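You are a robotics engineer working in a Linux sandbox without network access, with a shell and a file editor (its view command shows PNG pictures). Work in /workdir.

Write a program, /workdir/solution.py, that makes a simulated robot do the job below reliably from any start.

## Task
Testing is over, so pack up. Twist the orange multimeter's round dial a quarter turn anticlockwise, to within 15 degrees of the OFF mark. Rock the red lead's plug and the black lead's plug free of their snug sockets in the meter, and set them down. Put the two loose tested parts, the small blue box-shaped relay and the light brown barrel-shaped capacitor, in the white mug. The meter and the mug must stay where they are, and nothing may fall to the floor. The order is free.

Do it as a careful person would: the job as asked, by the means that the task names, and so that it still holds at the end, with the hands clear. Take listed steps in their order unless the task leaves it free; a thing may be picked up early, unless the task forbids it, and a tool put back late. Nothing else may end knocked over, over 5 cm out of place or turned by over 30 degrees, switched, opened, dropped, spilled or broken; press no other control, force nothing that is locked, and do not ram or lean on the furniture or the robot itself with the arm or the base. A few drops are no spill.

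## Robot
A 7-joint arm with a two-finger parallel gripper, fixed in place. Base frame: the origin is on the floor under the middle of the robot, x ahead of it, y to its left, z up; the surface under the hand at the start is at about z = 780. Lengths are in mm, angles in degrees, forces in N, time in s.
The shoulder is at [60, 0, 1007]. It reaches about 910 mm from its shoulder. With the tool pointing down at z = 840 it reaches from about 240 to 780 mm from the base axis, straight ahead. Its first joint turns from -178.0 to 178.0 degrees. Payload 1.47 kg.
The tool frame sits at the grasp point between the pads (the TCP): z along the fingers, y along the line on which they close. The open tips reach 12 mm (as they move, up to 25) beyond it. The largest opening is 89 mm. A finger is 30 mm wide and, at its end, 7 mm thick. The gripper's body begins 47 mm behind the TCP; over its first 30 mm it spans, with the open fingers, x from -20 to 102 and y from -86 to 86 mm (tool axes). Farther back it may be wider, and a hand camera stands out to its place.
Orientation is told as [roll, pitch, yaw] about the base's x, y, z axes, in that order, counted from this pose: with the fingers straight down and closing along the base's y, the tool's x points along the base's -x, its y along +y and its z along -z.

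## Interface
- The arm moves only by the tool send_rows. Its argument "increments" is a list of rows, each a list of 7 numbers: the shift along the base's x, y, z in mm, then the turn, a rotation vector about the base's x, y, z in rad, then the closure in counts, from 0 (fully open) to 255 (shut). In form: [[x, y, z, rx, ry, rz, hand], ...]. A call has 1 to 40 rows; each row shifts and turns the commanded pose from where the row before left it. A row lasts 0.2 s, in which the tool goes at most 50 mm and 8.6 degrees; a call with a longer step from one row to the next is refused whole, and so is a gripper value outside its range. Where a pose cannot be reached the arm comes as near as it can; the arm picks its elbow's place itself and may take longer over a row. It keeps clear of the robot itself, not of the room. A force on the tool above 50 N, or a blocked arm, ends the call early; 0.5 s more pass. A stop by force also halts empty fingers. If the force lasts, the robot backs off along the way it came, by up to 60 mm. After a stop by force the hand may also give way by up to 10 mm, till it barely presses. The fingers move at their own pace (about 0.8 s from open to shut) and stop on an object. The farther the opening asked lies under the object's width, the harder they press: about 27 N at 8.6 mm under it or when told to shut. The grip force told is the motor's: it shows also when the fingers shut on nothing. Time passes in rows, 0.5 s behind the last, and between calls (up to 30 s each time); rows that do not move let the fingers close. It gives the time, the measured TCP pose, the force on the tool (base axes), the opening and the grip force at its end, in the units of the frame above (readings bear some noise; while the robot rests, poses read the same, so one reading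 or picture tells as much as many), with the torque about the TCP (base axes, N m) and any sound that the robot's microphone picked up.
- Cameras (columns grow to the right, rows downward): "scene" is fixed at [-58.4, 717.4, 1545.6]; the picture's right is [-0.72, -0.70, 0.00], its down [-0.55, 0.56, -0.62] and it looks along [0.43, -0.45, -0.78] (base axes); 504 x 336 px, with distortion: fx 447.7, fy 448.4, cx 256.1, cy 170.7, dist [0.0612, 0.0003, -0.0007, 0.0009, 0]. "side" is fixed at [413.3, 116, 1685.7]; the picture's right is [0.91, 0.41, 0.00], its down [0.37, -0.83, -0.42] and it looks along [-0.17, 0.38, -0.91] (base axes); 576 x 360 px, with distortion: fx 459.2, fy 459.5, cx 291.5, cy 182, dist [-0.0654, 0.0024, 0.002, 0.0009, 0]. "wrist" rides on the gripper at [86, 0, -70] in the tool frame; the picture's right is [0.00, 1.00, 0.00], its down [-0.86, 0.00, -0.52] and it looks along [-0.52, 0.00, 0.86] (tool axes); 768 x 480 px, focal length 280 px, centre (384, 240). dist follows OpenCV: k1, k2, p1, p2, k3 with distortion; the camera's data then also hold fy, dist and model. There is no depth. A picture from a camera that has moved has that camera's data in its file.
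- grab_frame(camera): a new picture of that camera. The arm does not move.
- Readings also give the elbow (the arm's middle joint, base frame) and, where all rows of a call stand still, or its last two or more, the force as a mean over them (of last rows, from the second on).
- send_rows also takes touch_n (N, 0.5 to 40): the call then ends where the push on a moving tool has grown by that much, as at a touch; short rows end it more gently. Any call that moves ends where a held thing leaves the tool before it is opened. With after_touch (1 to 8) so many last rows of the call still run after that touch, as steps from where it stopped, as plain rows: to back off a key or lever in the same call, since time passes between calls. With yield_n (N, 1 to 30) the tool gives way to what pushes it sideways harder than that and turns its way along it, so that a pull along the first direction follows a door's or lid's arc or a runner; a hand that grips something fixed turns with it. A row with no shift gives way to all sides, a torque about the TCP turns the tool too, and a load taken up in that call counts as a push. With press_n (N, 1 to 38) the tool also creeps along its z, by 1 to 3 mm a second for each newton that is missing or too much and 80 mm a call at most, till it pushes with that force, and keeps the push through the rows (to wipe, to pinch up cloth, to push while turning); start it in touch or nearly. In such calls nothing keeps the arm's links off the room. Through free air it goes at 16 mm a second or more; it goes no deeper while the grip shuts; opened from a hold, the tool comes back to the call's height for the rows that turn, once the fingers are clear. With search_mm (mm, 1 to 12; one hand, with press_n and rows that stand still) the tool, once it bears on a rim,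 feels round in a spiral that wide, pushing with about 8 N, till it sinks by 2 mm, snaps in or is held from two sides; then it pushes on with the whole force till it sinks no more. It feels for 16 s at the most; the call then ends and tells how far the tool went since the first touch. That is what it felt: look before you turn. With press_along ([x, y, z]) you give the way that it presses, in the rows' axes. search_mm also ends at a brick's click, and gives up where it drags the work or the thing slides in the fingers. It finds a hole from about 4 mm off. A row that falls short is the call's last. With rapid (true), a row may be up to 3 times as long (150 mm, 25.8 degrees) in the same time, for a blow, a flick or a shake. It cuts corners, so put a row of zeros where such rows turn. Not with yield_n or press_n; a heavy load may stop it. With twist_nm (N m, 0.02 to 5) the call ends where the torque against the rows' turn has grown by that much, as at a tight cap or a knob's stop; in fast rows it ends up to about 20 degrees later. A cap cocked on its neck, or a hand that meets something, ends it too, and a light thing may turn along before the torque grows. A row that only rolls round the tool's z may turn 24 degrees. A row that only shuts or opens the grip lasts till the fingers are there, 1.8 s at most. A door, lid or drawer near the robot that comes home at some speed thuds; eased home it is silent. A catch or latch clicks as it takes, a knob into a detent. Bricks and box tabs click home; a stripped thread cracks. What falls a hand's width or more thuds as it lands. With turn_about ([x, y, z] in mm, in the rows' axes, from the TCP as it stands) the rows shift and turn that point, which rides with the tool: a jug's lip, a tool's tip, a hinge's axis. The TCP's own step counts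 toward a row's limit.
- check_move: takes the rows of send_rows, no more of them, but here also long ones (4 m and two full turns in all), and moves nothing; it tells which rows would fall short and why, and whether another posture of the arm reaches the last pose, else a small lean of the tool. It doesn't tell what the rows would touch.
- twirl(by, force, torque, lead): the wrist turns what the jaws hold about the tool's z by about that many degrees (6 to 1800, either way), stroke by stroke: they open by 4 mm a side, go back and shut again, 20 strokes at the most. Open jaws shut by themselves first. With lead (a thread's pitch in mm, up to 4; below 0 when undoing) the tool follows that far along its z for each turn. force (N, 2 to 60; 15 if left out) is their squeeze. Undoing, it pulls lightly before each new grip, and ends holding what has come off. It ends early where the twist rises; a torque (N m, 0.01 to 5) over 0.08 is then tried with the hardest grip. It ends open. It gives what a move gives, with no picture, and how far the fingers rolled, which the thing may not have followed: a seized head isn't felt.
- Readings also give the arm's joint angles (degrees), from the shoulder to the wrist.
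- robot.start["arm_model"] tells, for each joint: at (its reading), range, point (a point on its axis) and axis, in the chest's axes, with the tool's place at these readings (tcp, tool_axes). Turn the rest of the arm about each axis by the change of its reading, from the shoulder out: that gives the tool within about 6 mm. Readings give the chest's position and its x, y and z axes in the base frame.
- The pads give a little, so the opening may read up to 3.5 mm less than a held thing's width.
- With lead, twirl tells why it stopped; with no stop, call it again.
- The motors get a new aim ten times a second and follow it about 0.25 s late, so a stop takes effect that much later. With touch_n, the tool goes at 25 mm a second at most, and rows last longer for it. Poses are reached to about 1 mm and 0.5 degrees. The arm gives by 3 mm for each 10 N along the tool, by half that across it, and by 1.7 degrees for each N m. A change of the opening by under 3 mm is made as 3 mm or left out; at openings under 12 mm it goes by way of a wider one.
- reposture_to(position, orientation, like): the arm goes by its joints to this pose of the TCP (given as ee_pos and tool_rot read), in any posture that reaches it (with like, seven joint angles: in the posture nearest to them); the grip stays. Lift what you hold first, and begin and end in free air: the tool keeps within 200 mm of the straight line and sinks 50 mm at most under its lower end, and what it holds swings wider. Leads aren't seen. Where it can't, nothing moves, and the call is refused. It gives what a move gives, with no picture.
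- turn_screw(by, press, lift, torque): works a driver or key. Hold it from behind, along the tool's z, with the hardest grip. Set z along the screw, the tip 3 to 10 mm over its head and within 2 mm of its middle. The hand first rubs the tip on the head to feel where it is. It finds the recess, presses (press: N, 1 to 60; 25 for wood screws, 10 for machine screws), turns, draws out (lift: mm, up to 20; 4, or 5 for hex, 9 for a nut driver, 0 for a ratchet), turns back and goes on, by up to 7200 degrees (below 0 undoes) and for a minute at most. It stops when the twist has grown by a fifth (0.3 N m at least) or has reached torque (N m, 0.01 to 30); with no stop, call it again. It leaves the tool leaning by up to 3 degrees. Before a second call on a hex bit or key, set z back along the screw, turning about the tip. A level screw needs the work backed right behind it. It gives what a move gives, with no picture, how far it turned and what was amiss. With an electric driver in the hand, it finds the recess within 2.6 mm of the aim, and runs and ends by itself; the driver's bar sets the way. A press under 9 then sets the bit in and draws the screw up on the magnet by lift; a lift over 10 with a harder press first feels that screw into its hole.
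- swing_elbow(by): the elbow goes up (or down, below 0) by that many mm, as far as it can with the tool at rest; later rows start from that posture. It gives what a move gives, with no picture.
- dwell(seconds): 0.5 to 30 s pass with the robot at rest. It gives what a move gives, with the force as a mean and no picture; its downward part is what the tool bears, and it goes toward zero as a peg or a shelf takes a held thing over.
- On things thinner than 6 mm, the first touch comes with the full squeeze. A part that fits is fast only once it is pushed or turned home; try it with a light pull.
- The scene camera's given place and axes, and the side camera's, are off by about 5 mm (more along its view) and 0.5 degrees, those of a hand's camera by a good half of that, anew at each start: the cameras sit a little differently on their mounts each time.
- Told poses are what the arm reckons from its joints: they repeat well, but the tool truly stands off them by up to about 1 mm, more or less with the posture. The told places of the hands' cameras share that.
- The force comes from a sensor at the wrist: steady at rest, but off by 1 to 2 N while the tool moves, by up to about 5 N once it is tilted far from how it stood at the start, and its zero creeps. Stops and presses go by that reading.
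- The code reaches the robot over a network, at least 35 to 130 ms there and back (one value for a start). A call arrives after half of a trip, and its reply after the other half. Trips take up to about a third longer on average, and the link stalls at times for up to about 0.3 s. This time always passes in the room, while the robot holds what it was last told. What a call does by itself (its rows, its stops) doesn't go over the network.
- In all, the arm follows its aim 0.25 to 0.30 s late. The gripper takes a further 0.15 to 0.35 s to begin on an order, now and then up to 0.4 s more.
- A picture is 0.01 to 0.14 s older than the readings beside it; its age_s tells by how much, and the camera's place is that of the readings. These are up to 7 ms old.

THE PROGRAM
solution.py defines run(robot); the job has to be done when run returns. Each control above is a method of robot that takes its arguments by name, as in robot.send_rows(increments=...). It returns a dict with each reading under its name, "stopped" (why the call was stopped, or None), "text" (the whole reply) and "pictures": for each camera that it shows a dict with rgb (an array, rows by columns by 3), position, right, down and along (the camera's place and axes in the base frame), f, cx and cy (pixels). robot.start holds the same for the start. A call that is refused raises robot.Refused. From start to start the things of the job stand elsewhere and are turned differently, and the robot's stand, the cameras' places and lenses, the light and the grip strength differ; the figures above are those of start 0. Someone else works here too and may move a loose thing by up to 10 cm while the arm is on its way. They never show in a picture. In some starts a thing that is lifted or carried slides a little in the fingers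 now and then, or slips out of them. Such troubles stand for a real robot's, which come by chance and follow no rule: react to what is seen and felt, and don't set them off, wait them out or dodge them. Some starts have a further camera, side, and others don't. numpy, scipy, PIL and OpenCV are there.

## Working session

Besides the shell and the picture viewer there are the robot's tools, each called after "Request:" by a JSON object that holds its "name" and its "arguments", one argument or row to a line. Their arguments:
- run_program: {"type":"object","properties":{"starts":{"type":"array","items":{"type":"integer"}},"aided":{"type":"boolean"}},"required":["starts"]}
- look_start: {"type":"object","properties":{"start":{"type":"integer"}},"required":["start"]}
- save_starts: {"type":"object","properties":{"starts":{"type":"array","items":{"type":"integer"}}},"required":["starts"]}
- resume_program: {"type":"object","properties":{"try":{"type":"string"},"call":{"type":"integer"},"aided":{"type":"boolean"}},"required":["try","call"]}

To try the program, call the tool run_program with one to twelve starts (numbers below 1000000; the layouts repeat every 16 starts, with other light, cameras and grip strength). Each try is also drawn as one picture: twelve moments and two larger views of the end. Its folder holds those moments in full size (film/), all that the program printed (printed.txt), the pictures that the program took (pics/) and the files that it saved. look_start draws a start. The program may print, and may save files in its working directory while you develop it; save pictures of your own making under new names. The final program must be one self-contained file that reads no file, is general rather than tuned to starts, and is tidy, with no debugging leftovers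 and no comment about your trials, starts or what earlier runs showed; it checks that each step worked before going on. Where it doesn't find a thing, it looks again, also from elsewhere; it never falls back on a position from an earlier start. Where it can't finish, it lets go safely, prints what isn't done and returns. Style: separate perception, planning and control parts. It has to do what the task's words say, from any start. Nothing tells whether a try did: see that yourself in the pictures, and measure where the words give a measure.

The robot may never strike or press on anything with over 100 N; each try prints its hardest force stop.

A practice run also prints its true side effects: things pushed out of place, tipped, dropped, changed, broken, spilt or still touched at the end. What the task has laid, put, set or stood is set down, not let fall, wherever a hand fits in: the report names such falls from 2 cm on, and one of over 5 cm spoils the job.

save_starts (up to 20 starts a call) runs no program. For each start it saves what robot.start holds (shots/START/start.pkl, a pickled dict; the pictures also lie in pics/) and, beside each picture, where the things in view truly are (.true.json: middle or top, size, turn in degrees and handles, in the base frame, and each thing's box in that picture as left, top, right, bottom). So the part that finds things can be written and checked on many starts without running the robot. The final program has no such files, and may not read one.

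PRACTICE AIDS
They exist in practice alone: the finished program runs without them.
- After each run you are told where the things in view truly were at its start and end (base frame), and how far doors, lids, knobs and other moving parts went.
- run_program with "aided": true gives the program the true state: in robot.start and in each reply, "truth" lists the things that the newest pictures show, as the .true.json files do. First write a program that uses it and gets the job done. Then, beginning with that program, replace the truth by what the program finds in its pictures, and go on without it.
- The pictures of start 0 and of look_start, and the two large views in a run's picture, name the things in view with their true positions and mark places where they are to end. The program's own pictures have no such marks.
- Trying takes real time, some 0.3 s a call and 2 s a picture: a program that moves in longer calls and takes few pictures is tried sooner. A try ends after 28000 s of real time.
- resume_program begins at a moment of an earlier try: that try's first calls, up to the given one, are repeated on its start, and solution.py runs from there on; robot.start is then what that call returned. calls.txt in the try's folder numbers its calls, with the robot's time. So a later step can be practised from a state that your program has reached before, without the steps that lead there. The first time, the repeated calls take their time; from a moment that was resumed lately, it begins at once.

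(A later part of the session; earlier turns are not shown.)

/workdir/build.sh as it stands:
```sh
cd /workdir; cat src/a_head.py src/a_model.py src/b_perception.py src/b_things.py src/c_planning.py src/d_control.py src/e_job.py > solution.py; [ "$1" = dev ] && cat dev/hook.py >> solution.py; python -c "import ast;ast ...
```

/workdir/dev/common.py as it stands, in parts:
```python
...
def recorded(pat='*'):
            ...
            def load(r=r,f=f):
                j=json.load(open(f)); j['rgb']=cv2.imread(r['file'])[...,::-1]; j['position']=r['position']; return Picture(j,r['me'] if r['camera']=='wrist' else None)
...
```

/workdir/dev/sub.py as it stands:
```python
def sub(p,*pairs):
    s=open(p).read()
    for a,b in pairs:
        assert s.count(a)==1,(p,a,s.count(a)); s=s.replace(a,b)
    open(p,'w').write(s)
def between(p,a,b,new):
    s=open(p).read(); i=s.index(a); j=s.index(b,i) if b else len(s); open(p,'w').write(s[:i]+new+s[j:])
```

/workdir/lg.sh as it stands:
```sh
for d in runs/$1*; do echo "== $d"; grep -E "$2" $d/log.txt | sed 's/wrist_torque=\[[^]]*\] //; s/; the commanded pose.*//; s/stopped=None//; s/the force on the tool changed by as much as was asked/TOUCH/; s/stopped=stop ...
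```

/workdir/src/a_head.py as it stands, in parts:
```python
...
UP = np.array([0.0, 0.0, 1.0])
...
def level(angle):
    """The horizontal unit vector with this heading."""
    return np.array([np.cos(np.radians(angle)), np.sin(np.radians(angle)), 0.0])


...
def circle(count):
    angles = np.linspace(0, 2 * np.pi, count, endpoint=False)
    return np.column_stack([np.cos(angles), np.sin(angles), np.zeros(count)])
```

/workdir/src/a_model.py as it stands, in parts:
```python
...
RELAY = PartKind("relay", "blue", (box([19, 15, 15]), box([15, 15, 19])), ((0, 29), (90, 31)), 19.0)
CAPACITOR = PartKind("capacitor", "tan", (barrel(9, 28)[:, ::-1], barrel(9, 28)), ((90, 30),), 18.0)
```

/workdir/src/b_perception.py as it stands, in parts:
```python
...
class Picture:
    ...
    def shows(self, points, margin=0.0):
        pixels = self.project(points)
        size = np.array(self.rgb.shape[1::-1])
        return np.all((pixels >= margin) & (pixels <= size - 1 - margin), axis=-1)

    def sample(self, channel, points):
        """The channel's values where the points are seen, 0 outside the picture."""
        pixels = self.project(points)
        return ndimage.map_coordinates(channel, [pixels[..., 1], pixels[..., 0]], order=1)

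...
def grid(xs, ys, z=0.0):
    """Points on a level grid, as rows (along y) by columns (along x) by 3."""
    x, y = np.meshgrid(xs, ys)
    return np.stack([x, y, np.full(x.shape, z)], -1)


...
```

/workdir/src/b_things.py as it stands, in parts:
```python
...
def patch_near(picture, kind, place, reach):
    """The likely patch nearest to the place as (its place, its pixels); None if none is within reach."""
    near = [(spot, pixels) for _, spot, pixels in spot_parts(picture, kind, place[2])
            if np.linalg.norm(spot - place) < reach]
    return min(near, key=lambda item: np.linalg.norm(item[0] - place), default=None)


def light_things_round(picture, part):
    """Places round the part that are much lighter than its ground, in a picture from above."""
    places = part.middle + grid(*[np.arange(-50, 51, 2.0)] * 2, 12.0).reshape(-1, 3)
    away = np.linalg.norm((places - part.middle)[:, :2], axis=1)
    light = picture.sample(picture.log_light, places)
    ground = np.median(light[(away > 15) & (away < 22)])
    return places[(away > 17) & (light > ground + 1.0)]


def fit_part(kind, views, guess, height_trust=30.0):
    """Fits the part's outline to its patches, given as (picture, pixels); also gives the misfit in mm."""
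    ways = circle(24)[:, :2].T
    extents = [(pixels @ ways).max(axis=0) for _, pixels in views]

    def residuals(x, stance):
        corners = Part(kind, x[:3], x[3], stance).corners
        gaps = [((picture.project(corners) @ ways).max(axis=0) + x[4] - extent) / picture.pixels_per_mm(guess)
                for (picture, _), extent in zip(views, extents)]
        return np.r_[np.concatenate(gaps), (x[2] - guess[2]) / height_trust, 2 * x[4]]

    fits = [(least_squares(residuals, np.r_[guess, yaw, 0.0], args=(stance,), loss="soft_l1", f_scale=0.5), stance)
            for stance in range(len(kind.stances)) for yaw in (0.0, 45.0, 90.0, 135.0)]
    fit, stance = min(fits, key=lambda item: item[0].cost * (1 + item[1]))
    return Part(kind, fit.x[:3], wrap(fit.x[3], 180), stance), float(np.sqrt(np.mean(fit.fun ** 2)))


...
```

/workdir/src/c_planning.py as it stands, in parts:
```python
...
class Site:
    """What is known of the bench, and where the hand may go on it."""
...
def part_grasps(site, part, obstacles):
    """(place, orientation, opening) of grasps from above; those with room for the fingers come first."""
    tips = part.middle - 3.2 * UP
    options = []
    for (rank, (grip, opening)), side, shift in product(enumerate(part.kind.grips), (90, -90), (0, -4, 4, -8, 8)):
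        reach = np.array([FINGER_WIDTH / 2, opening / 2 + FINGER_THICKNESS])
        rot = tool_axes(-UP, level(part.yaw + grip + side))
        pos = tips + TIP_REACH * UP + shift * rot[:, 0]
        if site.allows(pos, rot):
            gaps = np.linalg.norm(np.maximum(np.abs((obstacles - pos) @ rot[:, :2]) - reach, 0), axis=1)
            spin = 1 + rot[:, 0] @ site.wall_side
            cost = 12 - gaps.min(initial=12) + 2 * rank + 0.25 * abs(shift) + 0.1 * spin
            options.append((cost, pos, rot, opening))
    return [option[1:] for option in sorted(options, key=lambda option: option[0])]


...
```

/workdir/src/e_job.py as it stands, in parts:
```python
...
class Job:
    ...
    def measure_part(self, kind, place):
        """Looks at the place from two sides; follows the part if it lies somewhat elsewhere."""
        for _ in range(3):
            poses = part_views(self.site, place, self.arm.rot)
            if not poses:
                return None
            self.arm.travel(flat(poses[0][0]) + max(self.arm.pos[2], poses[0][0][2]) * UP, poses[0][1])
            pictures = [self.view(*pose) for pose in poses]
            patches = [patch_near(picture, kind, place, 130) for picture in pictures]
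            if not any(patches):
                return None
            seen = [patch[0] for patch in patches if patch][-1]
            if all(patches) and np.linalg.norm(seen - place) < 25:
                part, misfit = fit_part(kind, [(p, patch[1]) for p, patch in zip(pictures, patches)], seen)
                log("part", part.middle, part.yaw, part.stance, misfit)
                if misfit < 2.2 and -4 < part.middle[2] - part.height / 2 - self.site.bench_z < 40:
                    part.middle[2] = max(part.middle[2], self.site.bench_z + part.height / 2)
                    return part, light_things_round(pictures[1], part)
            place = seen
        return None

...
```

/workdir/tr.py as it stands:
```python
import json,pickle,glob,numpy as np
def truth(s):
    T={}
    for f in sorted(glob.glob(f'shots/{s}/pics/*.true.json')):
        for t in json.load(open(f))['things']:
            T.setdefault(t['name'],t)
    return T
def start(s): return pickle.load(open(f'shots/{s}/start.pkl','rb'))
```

```bash
cd /workdir && sh lg.sh 013_start105 '^part|^now|grasp|gripped|lost|releas|in mug|places' 200; sh lg.sh 013_start116 '^part|^now|grasp|gripped|lost|releas|in mug|places' 200; ls runs/013_start105 runs/013_start105/film; cat mont.py
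```

```text
== runs/013_start105
in mug [0, 0]
places relay []
places relay [[150.99, 410.43, 790.28]]
part [150.59, 410.95, 788.51] -83.73 0 0.65
now [150.24, 410.47, 788.51] -87.28
grasp [150.59, 410.95, 810.31] -173.73 5.62 t=140.5 ee_pos=[150.0, 410.9, 815.9] force=[-0.2, -0.1, 0.4] opening=28.4  in row 8: TOUCH
now [150.37, 410.9, 788.51] -86.94
grasp [158.55, 411.82, 810.31] -173.73 5.91 t=148.3 ee_pos=[158.4, 411.4, 816.2] force=[-0.2, -0.4, 1.1] opening=28.4  in row 8: TOUCH
now [151.56, 411.0, 788.51] -80.97
grasp [150.59, 410.95, 810.31] 6.27 3.95 t=159.8 ee_pos=[151.1, 410.5, 814.2] force=[-0.1, 0.2, 0.5] opening=29.3  in row 8: TOUCH
gripped t=161.3 ee_pos=[151.1, 410.5, 814.5] force=[0.0, 0.1, 0.3] opening=19.1 
release [510.39, 459.86, 853.31] 0.42 t=179.0 ee_pos=[510.5, 460.2, 853.1] force=[-0.3, -0.1, 0.3] opening=19.1 
released t=180.4 ee_pos=[510.6, 460.1, 853.0] force=[-0.4, 0.0, 0.4] opening=25.3 
in mug [268, 0]
in mug [284, 0]
places capacitor [[178.48, 486.31, 813.68]]
part [178.22, 485.47, 803.74] -0.9 0 0.84
now [178.51, 485.43, 803.74] 1.79
grasp [178.22, 485.47, 825.54] 179.1 0.48 t=209.5 ee_pos=[178.4, 485.5, 825.1] force=[-0.3, 0.1, 0.7] opening=30.4 
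gripped t=211.0 ee_pos=[178.4, 485.6, 825.4] force=[-0.4, 0.3, 1.1] opening=18.0 
release [510.39, 459.86, 853.31] 0.86 t=224.0 ee_pos=[509.9, 459.5, 852.7] force=[-0.2, -0.1, 0.4] opening=18.0 
released t=225.3 ee_pos=[509.9, 459.3, 852.7] force=[-0.2, 0.0, 0.5] opening=24.0 
in mug [191, 137]
== runs/013_start116
in mug [0, 0]
places relay []
places relay [[103.98, 458.25, 790.18]]
part [106.25, 459.93, 788.92] -67.1 0 0.46
now [104.35, 458.83, 788.92] -67.81
grasp [106.25, 459.93, 810.72] -157.1 5.38 t=132.8 ee_pos=[106.4, 459.9, 816.1] force=[0.1, -0.4, 0.5] opening=28.8  in row 8: TOUCH
now [106.41, 459.7, 788.92] -67.34
grasp [106.25, 459.93, 810.72] 22.9 5.2 t=144.0 ee_pos=[106.2, 460.4, 815.9] force=[-0.6, -0.4, 1.4] opening=29.2  in row 8: TOUCH
now [104.99, 459.69, 788.92] 19.77
grasp [107.8, 456.24, 810.72] 112.9 0.74 t=152.8 ee_pos=[107.4, 455.9, 810.2] force=[-0.2, -0.1, -0.1] opening=30.8 
gripped t=154.2 ee_pos=[107.5, 456.3, 810.4] force=[-0.3, 0.2, 0.0] opening=18.8 
release [408.76, 509.62, 851.6] 1.67 t=171.0 ee_pos=[408.9, 508.9, 853.1] force=[-0.1, -0.2, 0.1] opening=18.8 
released t=172.5 ee_pos=[409.1, 509.3, 853.0] force=[-0.1, 0.0, -0.2] opening=24.8 
in mug [309, 0]
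in mug [298, 0]
places capacitor [[78.26, 533.17, 814.58]]
part [79.48, 534.22, 803.6] -0.84 0 1.07
now [79.71, 534.28, 803.6] 2.94
grasp [79.48, 534.22, 825.4] 179.16 0.68 t=203.6 ee_pos=[79.0, 534.5, 825.0] force=[-0.1, 0.1, 0.1] opening=29.5 
gripped t=204.8 ee_pos=[79.0, 534.4, 825.1] force=[-0.2, 0.1, -0.1] opening=18.0 
release [409.01, 509.87, 851.6] 0.53 t=216.9 ee_pos=[408.9, 510.2, 852.0] force=[-0.3, 0.0, 0.1] opening=18.0 
released t=218.6 ee_pos=[408.8, 509.9, 852.2] force=[-0.3, -0.2, 0.0] opening=24.0 
in mug [330, 381]
runs/013_start105:
calls.txt
film
film.png
log.txt
pics
printed.txt
rec.pkl
solution.py

runs/013_start105/film:
00_0s.png
01_15s.png
02_26s.png
03_46s.png
04_68s.png
05_86s.png
06_100s.png
07_120s.png
08_144s.png
09_179s.png
10_200s.png
11_234s.png
import sys,glob,cv2,numpy as np
# mont.py run cols crop(x0,y0,x1,y1) scale idx...
run=glob.glob(f'runs/{sys.argv[1]}*')[0]; cols=int(sys.argv[2]); x0,y0,x1,y1=map(int,sys.argv[3].split(',')); sc=float(sys.argv[4])
cam='wrist'; args=sys.argv[5:]
if args and args[0] in('scene','side'): cam=args.pop(0)
f=sorted(glob.glob(f'{run}/pics/*{cam}.png')); print(len(f))
if args: f=[f[int(i)] for i in args]
ims=[]
for x in f:
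    im=cv2.resize(cv2.imread(x)[y0:y1,x0:x1],None,fx=sc,fy=sc,interpolation=cv2.INTER_CUBIC if sc>1 else cv2.INTER_AREA)
    im=(255*(im/255.)**0.75).astype(np.uint8); cv2.putText(im,x.split('/')[-1][:3],(3,14),0,0.5,(0,255,0),1); ims.append(im)
while len(ims)%cols: ims.append(ims[0]*0)
cv2.imwrite('m0.png',np.vstack([np.hstack(ims[i:i+cols]) for i in range(0,len(ims),cols)]))
```

```bash
cd /workdir && python - <<'E'
import pickle
for r in ('013_start105','013_start116'):
    rec=pickle.load(open(f'runs/{r}/rec.pkl','rb'))
    w=[x for x in rec if x['camera']=='wrist']
    print(r,[(i,x['by'][0] if x['by'][0]!='view' else x['by'][1]) for i,x in enumerate(w)])
E
ls runs/013_start105/pics | head -8
```

```text
013_start105 [(0, 'wide_pictures'), (1, 'find_meter'), (2, 'measure_meter'), (3, 'measure_meter'), (4, 'measure_meter'), (5, 'measure_meter'), (6, 'check_meter'), (7, 'check_meter'), (8, 'check_meter'), (9, 'check_meter'), (10, 'check_meter'), (11, 'check_meter'), (12, 'mug_pictures'), (13, 'find_mug'), (14, 'find_part'), (15, 'find_part'), (16, 'find_part'), (17, 'find_part'), (18, 'measure_part'), (19, 'measure_part'), (20, 'still_lies'), (21, 'still_lies'), (22, 'still_lies'), (23, 'carry_to_mug'), (24, 'look_into_mug'), (25, 'look_into_mug'), (26, 'find_part'), (27, 'find_part'), (28, 'measure_part'), (29, 'measure_part'), (30, 'still_lies'), (31, 'carry_to_mug'), (32, 'look_into_mug')]
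013_start116 [(0, 'wide_pictures'), (1, 'find_meter'), (2, 'measure_meter'), (3, 'measure_meter'), (4, 'measure_meter'), (5, 'measure_meter'), (6, 'check_meter'), (7, 'check_meter'), (8, 'check_meter'), (9, 'check_meter'), (10, 'check_meter'), (11, 'check_meter'), (12, 'mug_pictures'), (13, 'find_mug'), (14, 'find_part'), (15, 'find_part'), (16, 'find_part'), (17, 'find_part'), (18, 'measure_part'), (19, 'measure_part'), (20, 'still_lies'), (21, 'still_lies'), (22, 'still_lies'), (23, 'carry_to_mug'), (24, 'look_into_mug'), (25, 'look_into_mug'), (26, 'find_part'), (27, 'find_part'), (28, 'measure_part'), (29, 'measure_part'), (30, 'still_lies'), (31, 'carry_to_mug'), (32, 'look_into_mug')]
000_scene.json
000_scene.png
000_side.json
000_side.png
000_wrist.json
000_wrist.png
001_scene.json
001_scene.png
```

```bash
cd /workdir && python mont.py 013_start105 2 134,40,634,420 1.4 19 20 21 22 23 && cp m0.png m1.png && python mont.py 013_start116 2 134,40,634,420 1.4 20 21 22 23
```

```text
34
34
```

View /workdir/m1.png

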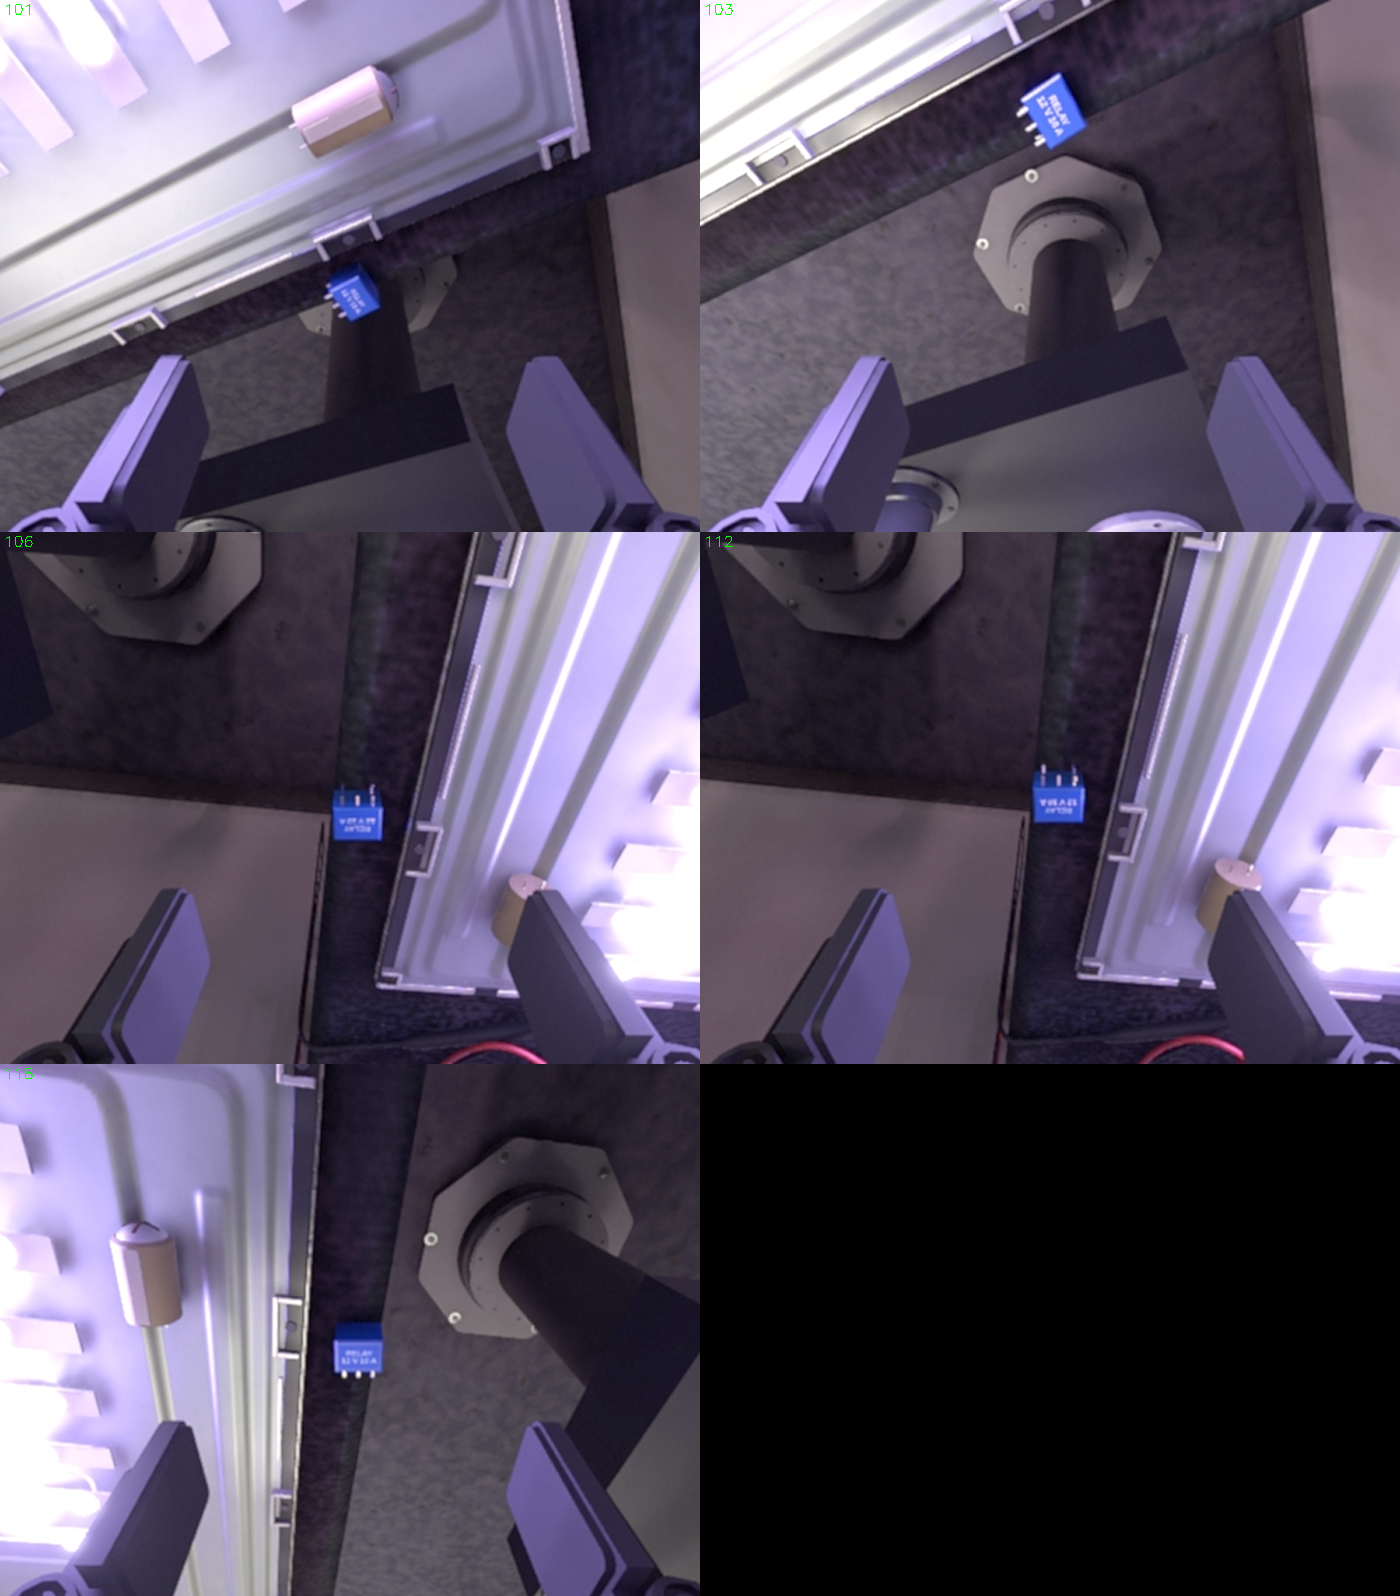

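View /workdir/m0.png

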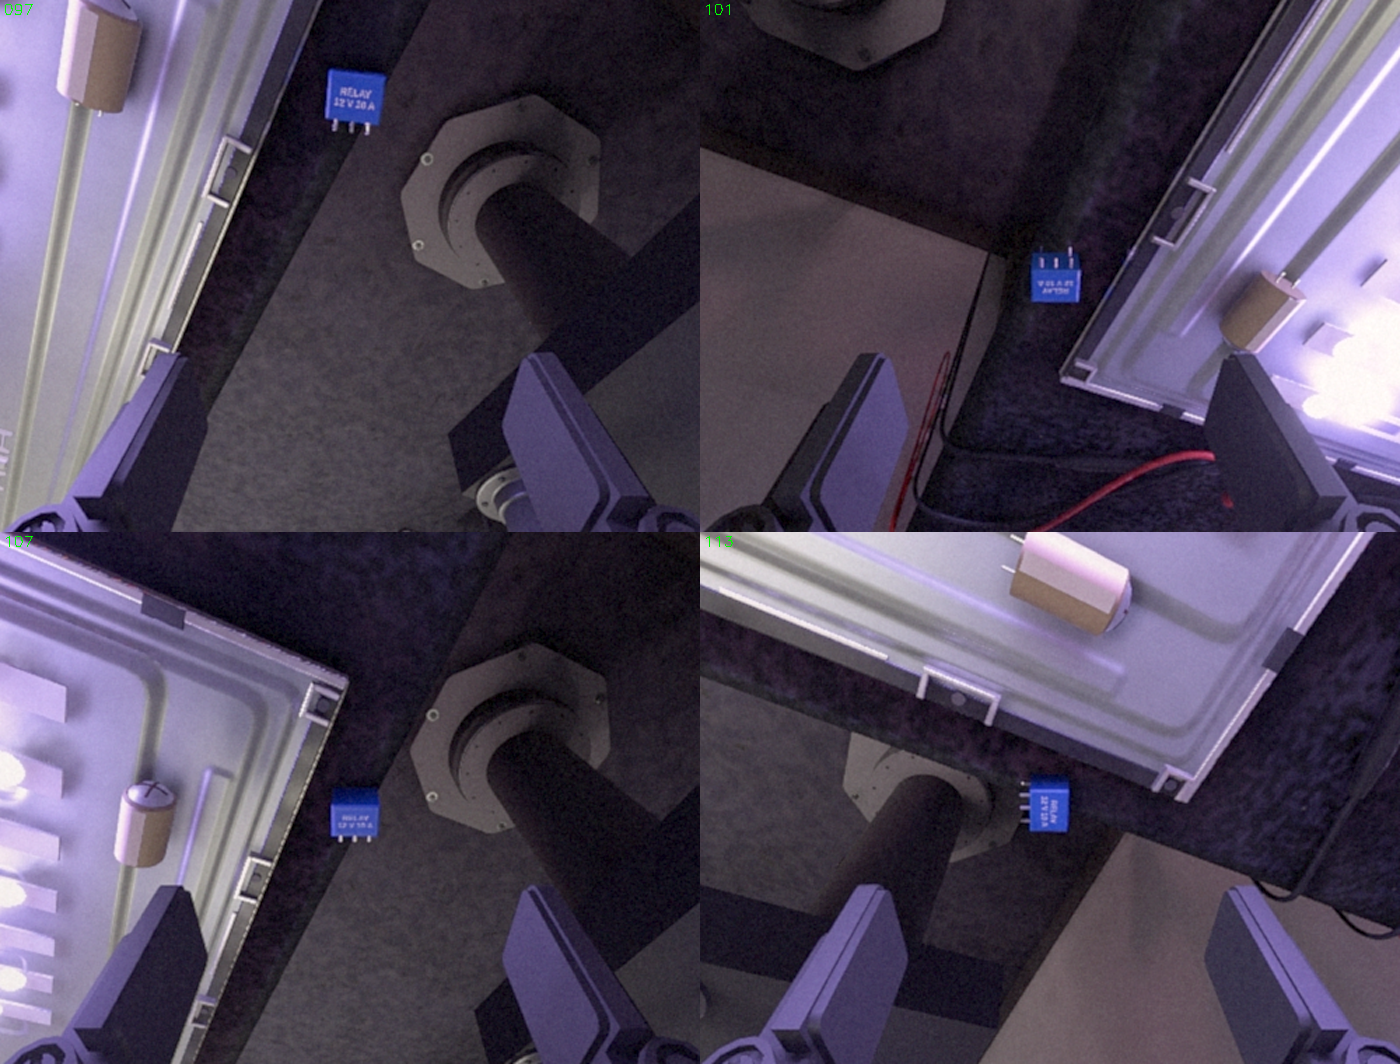

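```bash
cd /workdir && cat dev/v_obs.py dev/common.py; python dev/v_obs.py '013*'
```

```text
exec(open('dev/common.py').read())
ims=[]; R=[r for r in recorded(sys.argv[1]) if 'measure_part' in r['by']]
for a,b in zip(R[::2],R[1::2]):
    P=[a['load'](),b['load']()]; g=a['pose'][0]-85*UP; pt=[patch_near(p,RELAY,g,20) for p in P]
    if not all(pt): continue
    part,_=fit_part(RELAY,[(p,q[1]) for p,q in zip(P,pt)],g); ob=light_things_round(P[1],part)
    G=part.middle+grid(np.arange(-50,50,1/3),np.arange(50,-50,-1/3),12)
    im=np.dstack([P[1].sample(c,G) for c in np.moveaxis(P[1].rgb,-1,0)]); im=(255*(im/255)**.6).astype(np.uint8).copy()
    for o in ob-part.middle: cv2.circle(im,(int(150+3*o[0]),int(150-3*o[1])),1,(255,0,0),-1)
    ims.append(im)
n=4; ims+=[ims[0]*0]*(-len(ims)%n)
cv2.imwrite('m0.png',np.vstack([np.hstack(ims[i:i+n]) for i in range(0,len(ims),n)])[...,::-1])
import glob,pickle,sys,time,json
sys.path.insert(0,'/workdir')
for f in sorted(glob.glob('/workdir/src/[ab]_*.py')): exec(compile(open(f).read(),f,'exec'))
from tr import truth,start
def datasets():
    for f in sorted(glob.glob('/workdir/runs/*/data.pkl')): 
        D=pickle.load(open(f,'rb'))
        for k,d in D.items():
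            if k not in ('scene','side'): d['pic']['position']=d['pose'][0]+d['pose'][1]@CAMERA_PLACE
        yield f.split('/')[-2],D
def true_meter(T):
    d=T['multimeter dial']; hd=47.2 if heading(d['axis'])>25 else 2.2
    ax=turn(UP,hd-90)@turn([1,0,0],28.8); return Meter(np.array(d['pivot']),ax)
np.set_printoptions(precision=1,suppress=True,linewidth=200)
def recorded(pat='*'):
    for d in sorted(glob.glob(f'/workdir/runs/{pat}')):
        try: R=pickle.load(open(d+'/rec.pkl','rb'))
        except FileNotFoundError: continue
        fs=[f for f in sorted(glob.glob(d+'/pics/*.json')) if not f.split('/')[-1].startswith('000') and 'true' not in f]
        for r,f in zip(R,fs):
            r=dict(r,run=d.split('/')[-1],file=f[:-5]+'.png',n=f.split('/')[-1][:3]); r['meter']=r['meter'] and Meter(*r['meter'])
            def load(r=r,f=f):
                j=json.load(open(f)); j['rgb']=cv2.imread(r['file'])[...,::-1]; j['position']=r['position']; return Picture(j,r['me'] if r['camera']=='wrist' else None)
            r['load']=load; yield r
```

View /workdir/m0.png

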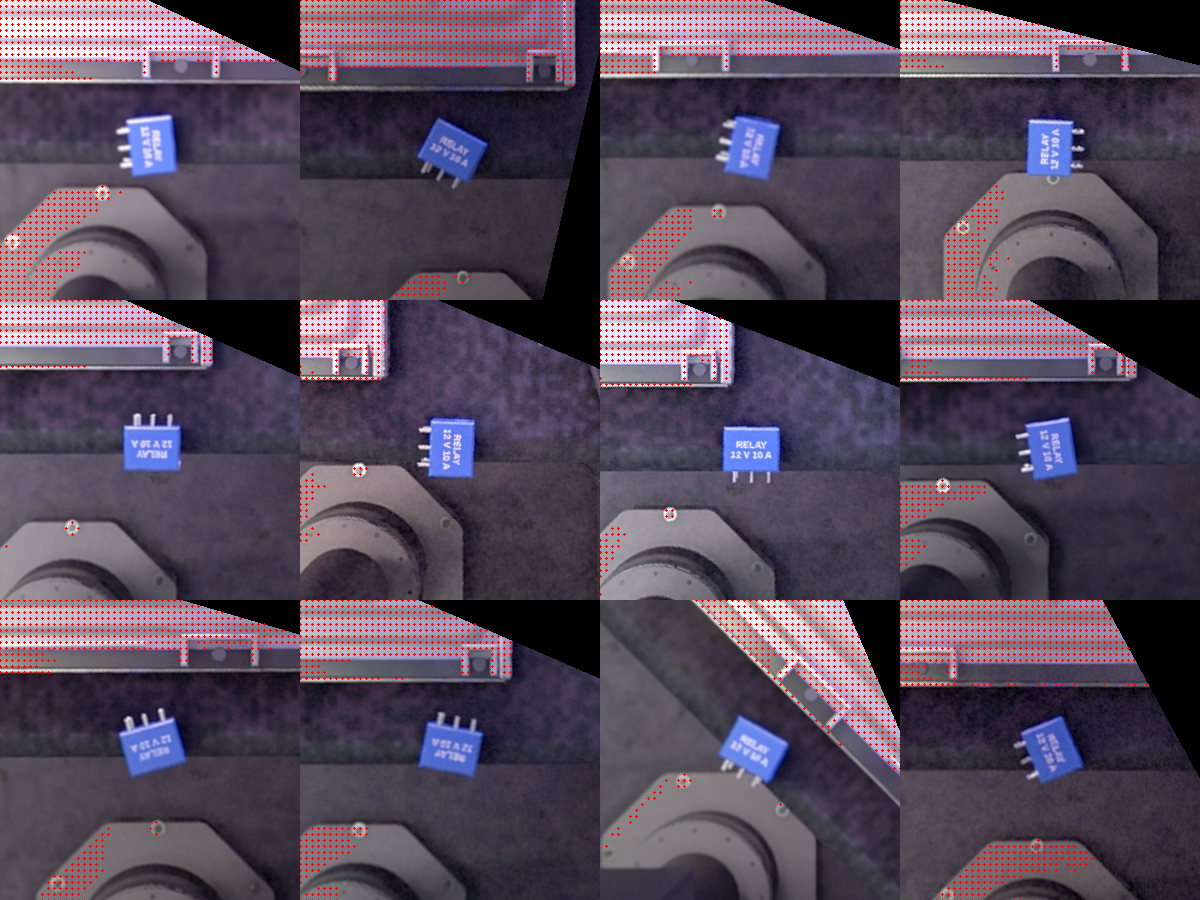

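```bash
cd /workdir && cat tr.py; ls shots; python - <<'E'
import sys; sys.path.insert(0,'.')
from tr import truth
import numpy as np
for s in (9,4,3):
    T=truth(s)
    for k,v in T.items():
        print(s,k,{a:b for a,b in v.items() if a not in('box','name')})
    print()
E
```

```text
import json,pickle,glob,numpy as np
def truth(s):
    T={}
    for f in sorted(glob.glob(f'shots/{s}/pics/*.true.json')):
        for t in json.load(open(f))['things']:
            T.setdefault(t['name'],t)
    return T
def start(s): return pickle.load(open(f'shots/{s}/start.pkl','rb'))
0
1
10
11
12
13
14
15
2
3
4
5
6
7
8
9
9 multimeter dial {'centre': [375.0, 678.0, 857.0], 'handles': [[374.0, 676.0, 861.0]], 'moves': 'turns', 'axis': [0.33, 0.35, -0.88], 'pivot': [376.0, 679.0, 854.0], 'now': 90.0, 'shut_open': [0.0, 135.0]}
9 red lead plug {'centre': [366.0, 628.0, 843.0], 'size': [9.0, 9.0, 22.0], 'yaw': -43.0, 'tilt': 29, 'foot_top_z': [831.0, 854.0]}
9 black lead plug {'centre': [353.0, 641.0, 843.0], 'size': [9.0, 9.0, 22.0], 'yaw': -43.0, 'tilt': 29, 'foot_top_z': [831.0, 854.0]}
9 blue relay {'centre': [148.0, 411.0, 787.0], 'size': [19.0, 19.0, 15.0], 'yaw': -174.0, 'tilt': 0, 'foot_top_z': [780.0, 795.0]}
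9 mug {'centre': [510.0, 478.0, 827.0], 'size': [116.0, 78.0, 95.0], 'yaw': 90.0, 'tilt': 0, 'foot_top_z': [780.0, 875.0], 'handles': [[510.0, 531.0, 835.0]]}
9 bulged brown capacitor {'centre': [181.0, 485.0, 805.0], 'size': [34.0, 18.0, 18.0], 'yaw': 0.0, 'tilt': 0, 'foot_top_z': [796.0, 814.0]}
9 black test probe {'centre': [302.0, 522.0, 786.0], 'size': [128.0, 14.0, 14.0], 'yaw': 111.0, 'tilt': 9, 'foot_top_z': [777.0, 796.0]}
9 multimeter light key {'centre': [425.0, 696.0, 881.0], 'handles': [[424.0, 695.0, 882.0]], 'moves': 'slides', 'axis': [0.33, 0.35, -0.88], 'now': -0.0, 'shut_open': [0.0, 2.0]}
9 multimeter max key {'centre': [407.0, 712.0, 881.0], 'handles': [[407.0, 712.0, 882.0]], 'moves': 'slides', 'axis': [0.33, 0.35, -0.88], 'now': -0.0, 'shut_open': [0.0, 2.0]}
9 red test probe {'centre': [451.0, 559.0, 786.0], 'size': [128.0, 14.0, 14.0], 'yaw': -175.0, 'tilt': 5, 'foot_top_z': [777.0, 795.0]}
9 multimeter hold key {'centre': [390.0, 729.0, 881.0], 'handles': [[389.0, 728.0, 882.0]], 'moves': 'slides', 'axis': [0.33, 0.35, -0.88], 'now': -0.0, 'shut_open': [0.0, 2.0]}
9 multimeter {'centre': [407.0, 712.0, 853.0], 'size': [99.0, 212.0, 43.0], 'yaw': -43.0, 'tilt': 29, 'foot_top_z': [783.0, 923.0]}

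4 multimeter dial {'centre': [275.0, 728.0, 857.0], 'handles': [[274.0, 726.0, 861.0]], 'moves': 'turns', 'axis': [0.33, 0.35, -0.88], 'pivot': [276.0, 729.0, 854.0], 'now': 90.0, 'shut_open': [0.0, 135.0]}
4 red lead plug {'centre': [266.0, 678.0, 843.0], 'size': [9.0, 9.0, 22.0], 'yaw': -43.0, 'tilt': 29, 'foot_top_z': [831.0, 854.0]}
4 black lead plug {'centre': [253.0, 691.0, 843.0], 'size': [9.0, 9.0, 22.0], 'yaw': -43.0, 'tilt': 29, 'foot_top_z': [831.0, 854.0]}
4 blue relay {'centre': [104.0, 459.0, 787.0], 'size': [19.0, 19.0, 15.0], 'yaw': -158.0, 'tilt': 0, 'foot_top_z': [780.0, 795.0]}
4 mug {'centre': [410.0, 528.0, 827.0], 'size': [116.0, 78.0, 95.0], 'yaw': 90.0, 'tilt': 0, 'foot_top_z': [780.0, 875.0], 'handles': [[410.0, 581.0, 835.0]]}
4 bulged brown capacitor {'centre': [81.0, 535.0, 805.0], 'size': [34.0, 18.0, 18.0], 'yaw': 0.0, 'tilt': 0, 'foot_top_z': [796.0, 814.0]}

3 multimeter dial {'centre': [638.0, 250.0, 857.0], 'handles': [[636.0, 250.0, 861.0]], 'moves': 'turns', 'axis': [0.48, 0.02, -0.88], 'pivot': [640.0, 250.0, 854.0], 'now': 90.0, 'shut_open': [0.0, 135.0]}
3 red lead plug {'centre': [597.0, 221.0, 843.0], 'size': [9.0, 9.0, 22.0], 'yaw': -88.0, 'tilt': 29, 'foot_top_z': [831.0, 854.0]}
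3 black lead plug {'centre': [596.0, 239.0, 843.0], 'size': [9.0, 9.0, 22.0], 'yaw': -88.0, 'tilt': 29, 'foot_top_z': [831.0, 854.0]}
3 blue relay {'centre': [218.0, 290.0, 787.0], 'size': [19.0, 19.0, 15.0], 'yaw': -119.0, 'tilt': 0, 'foot_top_z': [780.0, 795.0]}
3 mug {'centre': [593.0, 13.0, 827.0], 'size': [116.0, 78.0, 95.0], 'yaw': 45.0, 'tilt': 0, 'foot_top_z': [780.0, 875.0], 'handles': [[630.0, 51.0, 835.0]]}
3 bulged brown capacitor {'centre': [365.0, 251.0, 805.0], 'size': [34.0, 18.0, 18.0], 'yaw': -45.0, 'tilt': 0, 'foot_top_z': [796.0, 814.0]}
3 black test probe {'centre': [476.0, 191.0, 786.0], 'size': [128.0, 14.0, 14.0], 'yaw': 66.0, 'tilt': 9, 'foot_top_z': [777.0, 796.0]}
3 red test probe {'centre': [609.0, 112.0, 786.0], 'size': [128.0, 14.0, 14.0], 'yaw': 140.0, 'tilt': 5, 'foot_top_z': [777.0, 795.0]}
3 red test lead {'centre': [557.0, 13.0, 728.0], 'corners': [[592.0, 221.0, 851.0], [554.0, 215.0, 856.0], [498.0, -22.0, 616.0], [561.0, -74.0, 765.0]], 'top_z': 869.0}
3 multimeter light key {'centre': [686.0, 227.0, 881.0], 'handles': [[685.0, 227.0, 882.0]], 'moves': 'slides', 'axis': [0.48, 0.02, -0.88], 'now': -0.0, 'shut_open': [0.0, 2.0]}
3 black test lead {'centre': [463.0, 83.0, 689.0], 'corners': [[592.0, 239.0, 851.0], [573.0, 237.0, 866.0], [406.0, 75.0, 538.0], [461.0, 24.0, 767.0]], 'top_z': 868.0}
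3 multimeter max key {'centre': [686.0, 251.0, 881.0], 'handles': [[685.0, 251.0, 882.0]], 'moves': 'slides', 'axis': [0.48, 0.02, -0.88], 'now': -0.0, 'shut_open': [0.0, 2.0]}
3 multimeter hold key {'centre': [685.0, 275.0, 881.0], 'handles': [[684.0, 275.0, 882.0]], 'moves': 'slides', 'axis': [0.48, 0.02, -0.88], 'now': -0.0, 'shut_open': [0.0, 2.0]}
3 multimeter {'centre': [686.0, 251.0, 853.0], 'size': [99.0, 212.0, 43.0], 'yaw': -88.0, 'tilt': 29, 'foot_top_z': [783.0, 923.0]}
3 multimeter tilt stand {'centre': [669.0, 251.0, 816.0], 'moves': 'turns', 'axis': [0.04, -1.0, 0.0], 'pivot': [732.0, 253.0, 851.0], 'now': -0.0, 'shut_open': [0.0, 45.0]}
```

```bash
cd /workdir && cat > dev/v_obs.py <<'E'
exec(open('dev/common.py').read())
exec(open('src/c_planning.py').read())
def ltr(pictures, part):
    places = part.middle + grid(*[np.arange(-45, 46.0)] * 2, 6.0).reshape(-1, 3)
    away = np.linalg.norm((places - part.middle)[:, :2], axis=1)
    light = away > 17
    for picture in pictures:
        peaks = picture.sample(cv2.dilate(picture.log_light, np.ones((3, 3))), places)
        light &= (peaks > np.median(peaks[(away > 15) & (away < 20)]) + TH) | ~picture.shows(places)
    return places[light]
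TH=float(sys.argv[2])
ims=[]; R=[r for r in recorded(sys.argv[1]) if 'measure_part' in r['by']]
for a,b in zip(R[::2],R[1::2]):
    P=[a['load'](),b['load']()]; g=a['pose'][0]-85*UP; pt=[patch_near(p,RELAY,g,20) for p in P]
    if not all(pt): continue
    part,_=fit_part(RELAY,[(p,q[1]) for p,q in zip(P,pt)],g); ob=ltr(P,part)
    G=part.middle+grid(np.arange(-50,50,1/3),np.arange(50,-50,-1/3),6)
    for p in P:
        im=np.dstack([p.sample(c,G) for c in np.moveaxis(p.rgb,-1,0)]); im=(255*(im/255)**.6).astype(np.uint8).copy()
        if p is P[1]:
            for o in ob-part.middle: cv2.circle(im,(int(150+3*o[0]),int(150-3*o[1])),1,(255,0,0),-1)
        ims.append(im)
n=6; ims+=[ims[0]*0]*(-len(ims)%n)
cv2.imwrite('m0.png',np.vstack([np.hstack(ims[i:i+n]) for i in range(0,len(ims),n)])[...,::-1])
E
python dev/v_obs.py '01[23]*' 0.6
```

```text
(no output)
```

View /workdir/m0.png

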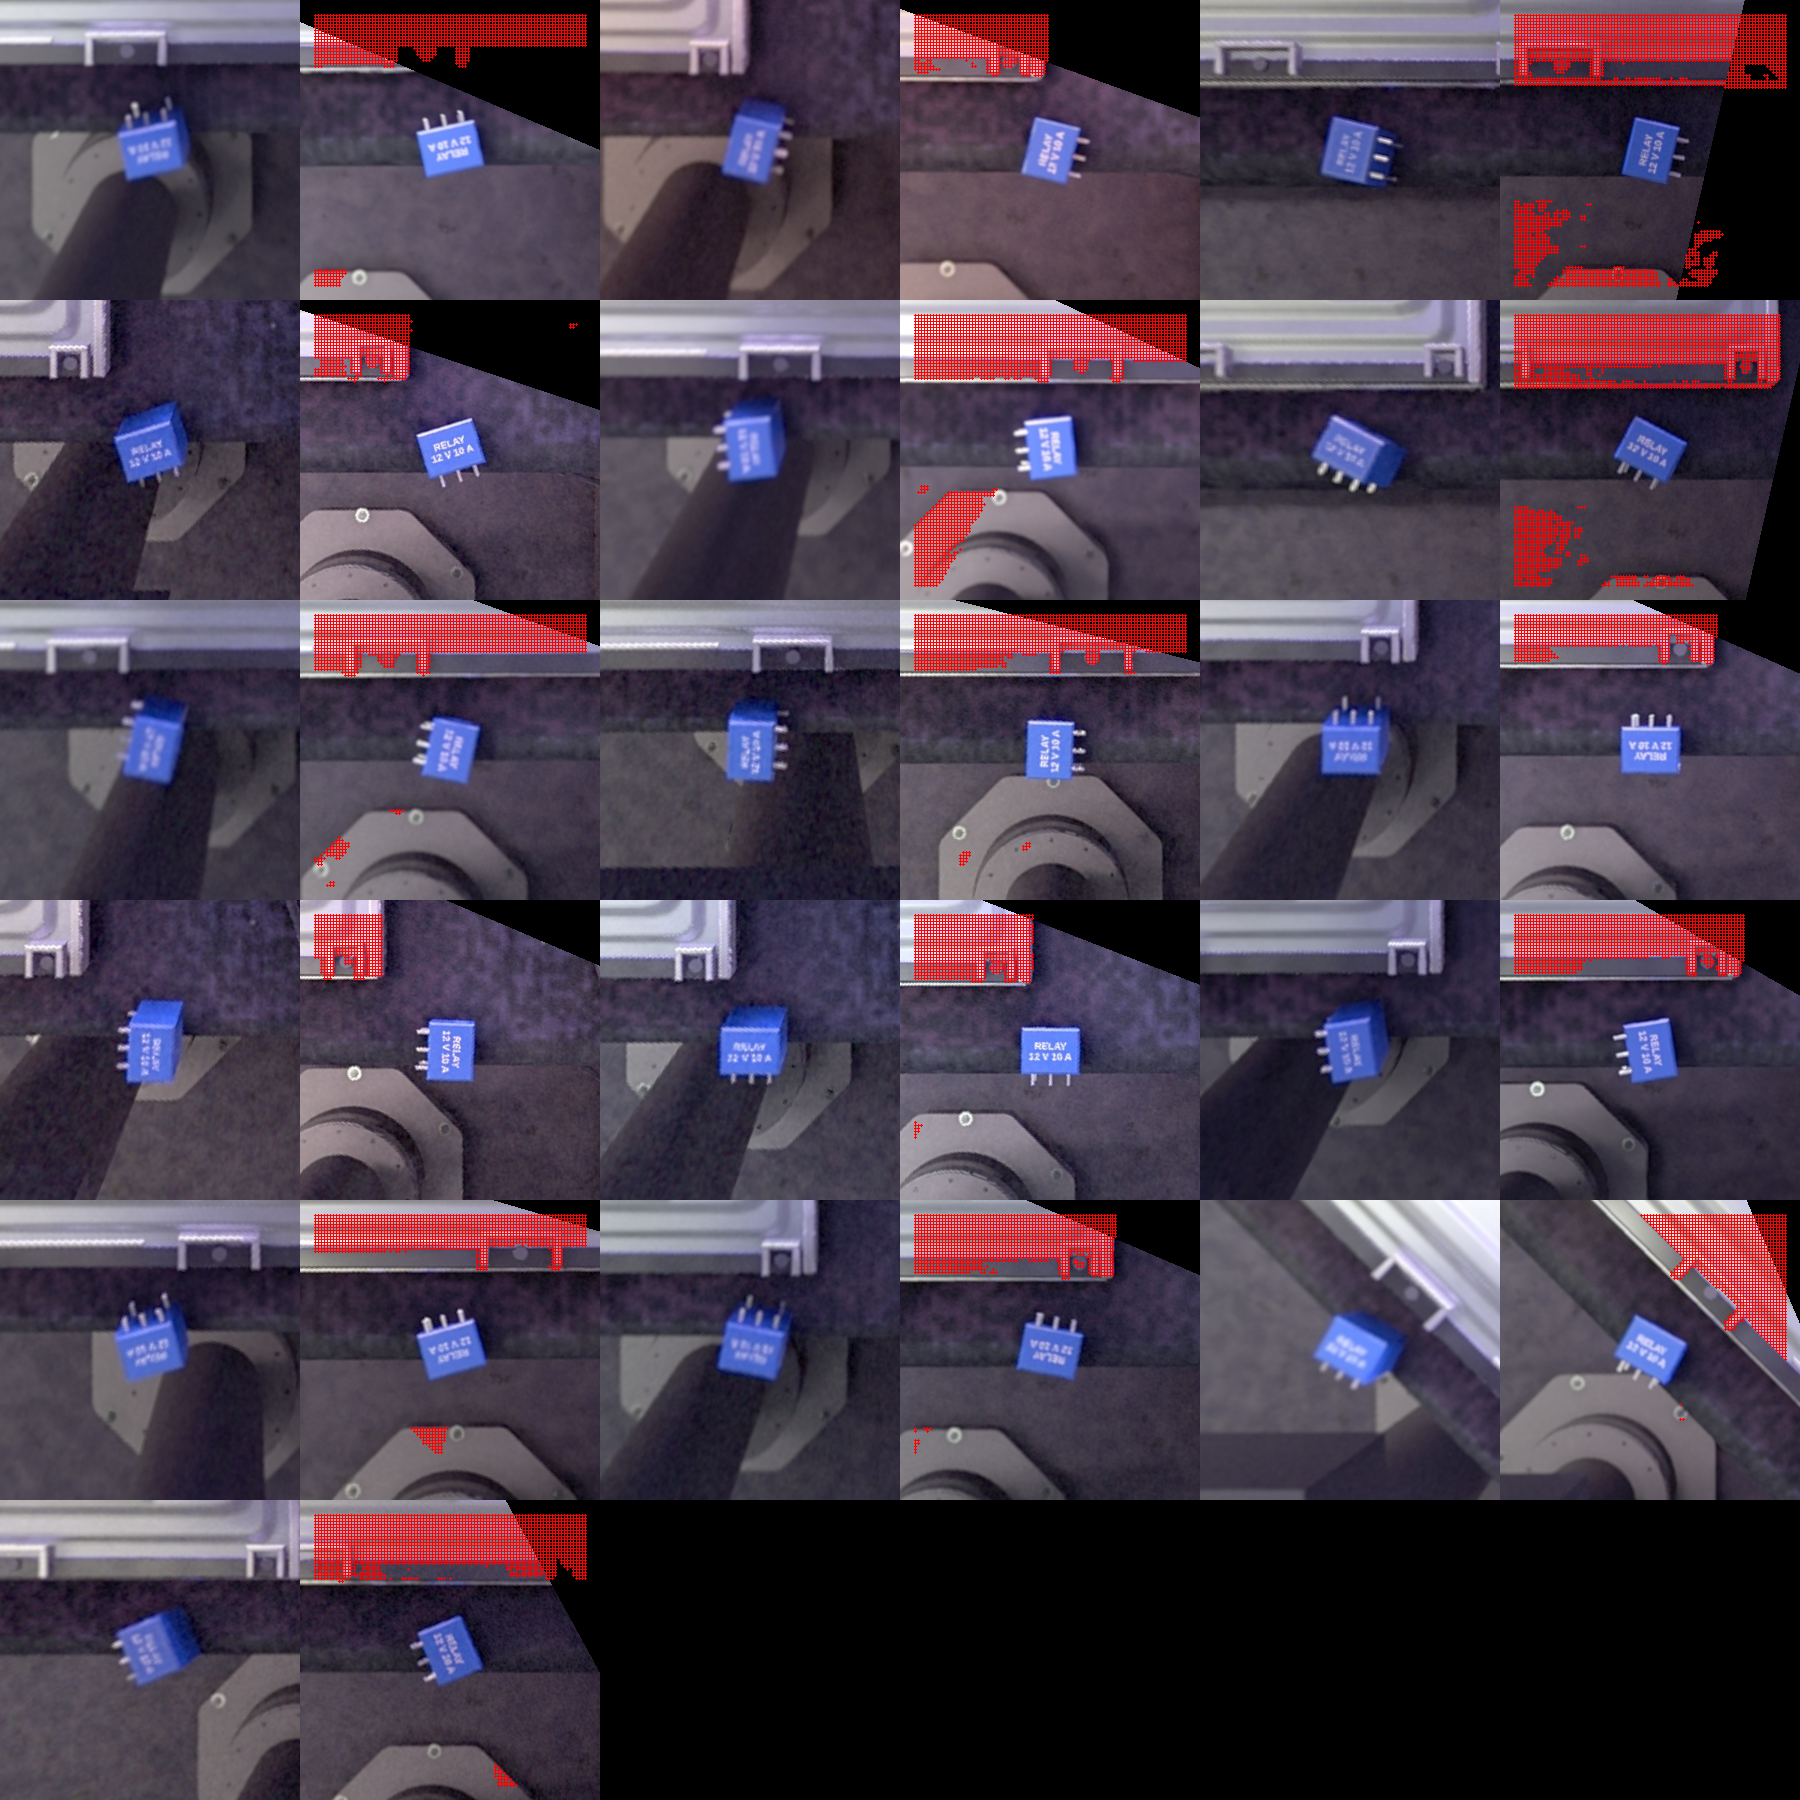

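```bash
cd /workdir && python - <<'E'
exec(open('dev/sub.py').read())
between('src/b_things.py','def light_things_round','def fit_part','''def light_things_round(pictures, part):
    """Places round the part, at the height of its top, that are much lighter than its ground in all views."""
    places = part.middle + grid(*[np.arange(-50, 51, 2.0)] * 2, part.height / 2).reshape(-1, 3)
    away = np.linalg.norm((places - part.middle)[:, :2], axis=1)
    lighter = away > 17
    for picture in pictures:
        light = picture.sample(picture.log_light, places)
        ground = np.percentile(light[(away > 15) & (away < 22) & picture.shows(places)], 60)
        lighter &= (light > ground + 0.95) | ~picture.shows(places)
    return places[lighter & pictures[0].shows(places)]


''')
sub('src/e_job.py',('light_things_round(pictures[1], part)','light_things_round(pictures, part)'))
sub('src/c_planning.py',('cost = 12 - gaps.min(initial=12) + 2 * rank','cost = 15 - gaps.min(initial=15) + 2 * rank'))
E
cat dev/sub.py; sed -n '/^def light_things_round/,/^def fit_part/p' src/b_things.py
cat > dev/v_obs.py <<'E'
exec(open('dev/common.py').read())
exec(open('src/c_planning.py').read())
ims=[]; R=[r for r in recorded(sys.argv[1]) if 'measure_part' in r['by']]
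K=CAPACITOR if len(sys.argv)>2 else RELAY
for a,b in zip(R[::2],R[1::2]):
    P=[a['load'](),b['load']()]; g=a['pose'][0]-85*UP; pt=[patch_near(p,K,g,20) for p in P]
    if not all(pt): continue
    part,_=fit_part(K,[(p,q[1]) for p,q in zip(P,pt)],g); ob=light_things_round(P,part)
    site=Site(np.array([60.,0,1007]),a['meter'],a['mug'],level(0 if a['meter'].origin[1]>400 else -45))
    gs=part_grasps(site,part,ob)
    G=part.middle+grid(np.arange(-50,50,1/3),np.arange(50,-50,-1/3),6)
    p=P[1]
    im=np.dstack([p.sample(c,G) for c in np.moveaxis(p.rgb,-1,0)]); im=(255*(im/255)**.6).astype(np.uint8).copy()
    px=lambda o:(int(150+3*o[0]),int(150-3*o[1]))
    for o in ob-part.middle: cv2.circle(im,px(o),1,(255,0,0),-1)
    for (pos,rot,op),col in list(zip(gs,[(0,255,0),(255,255,0),(0,255,255)]))[:1]:
        for s in (1,-1):
            q=[px(pos+rot@[x,s*y,0]-part.middle) for x,y in((-15,op/2),(15,op/2),(15,op/2+8),(-15,op/2+8))]
            cv2.polylines(im,[np.array(q)],True,col,1)
    cv2.putText(im,a['run'][-3:],(3,290),0,0.5,(0,255,0),1)
    ims.append(im)
n=4; ims+=[ims[0]*0]*(-len(ims)%n)
cv2.imwrite('m0.png',np.vstack([np.hstack(ims[i:i+n]) for i in range(0,len(ims),n)])[...,::-1])
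E
python dev/v_obs.py '01[23]*'
```

```text
def sub(p,*pairs):
    s=open(p).read()
    for a,b in pairs:
        assert s.count(a)==1,(p,a,s.count(a)); s=s.replace(a,b)
    open(p,'w').write(s)
def between(p,a,b,new):
    s=open(p).read(); i=s.index(a); j=s.index(b,i) if b else len(s); open(p,'w').write(s[:i]+new+s[j:])
def light_things_round(pictures, part):
    """Places round the part, at the height of its top, that are much lighter than its ground in all views."""
    places = part.middle + grid(*[np.arange(-50, 51, 2.0)] * 2, part.height / 2).reshape(-1, 3)
    away = np.linalg.norm((places - part.middle)[:, :2], axis=1)
    lighter = away > 17
    for picture in pictures:
        light = picture.sample(picture.log_light, places)
        ground = np.percentile(light[(away > 15) & (away < 22) & picture.shows(places)], 60)
        lighter &= (light > ground + 0.95) | ~picture.shows(places)
    return places[lighter & pictures[0].shows(places)]


def fit_part(kind, views, guess, height_trust=30.0):
```

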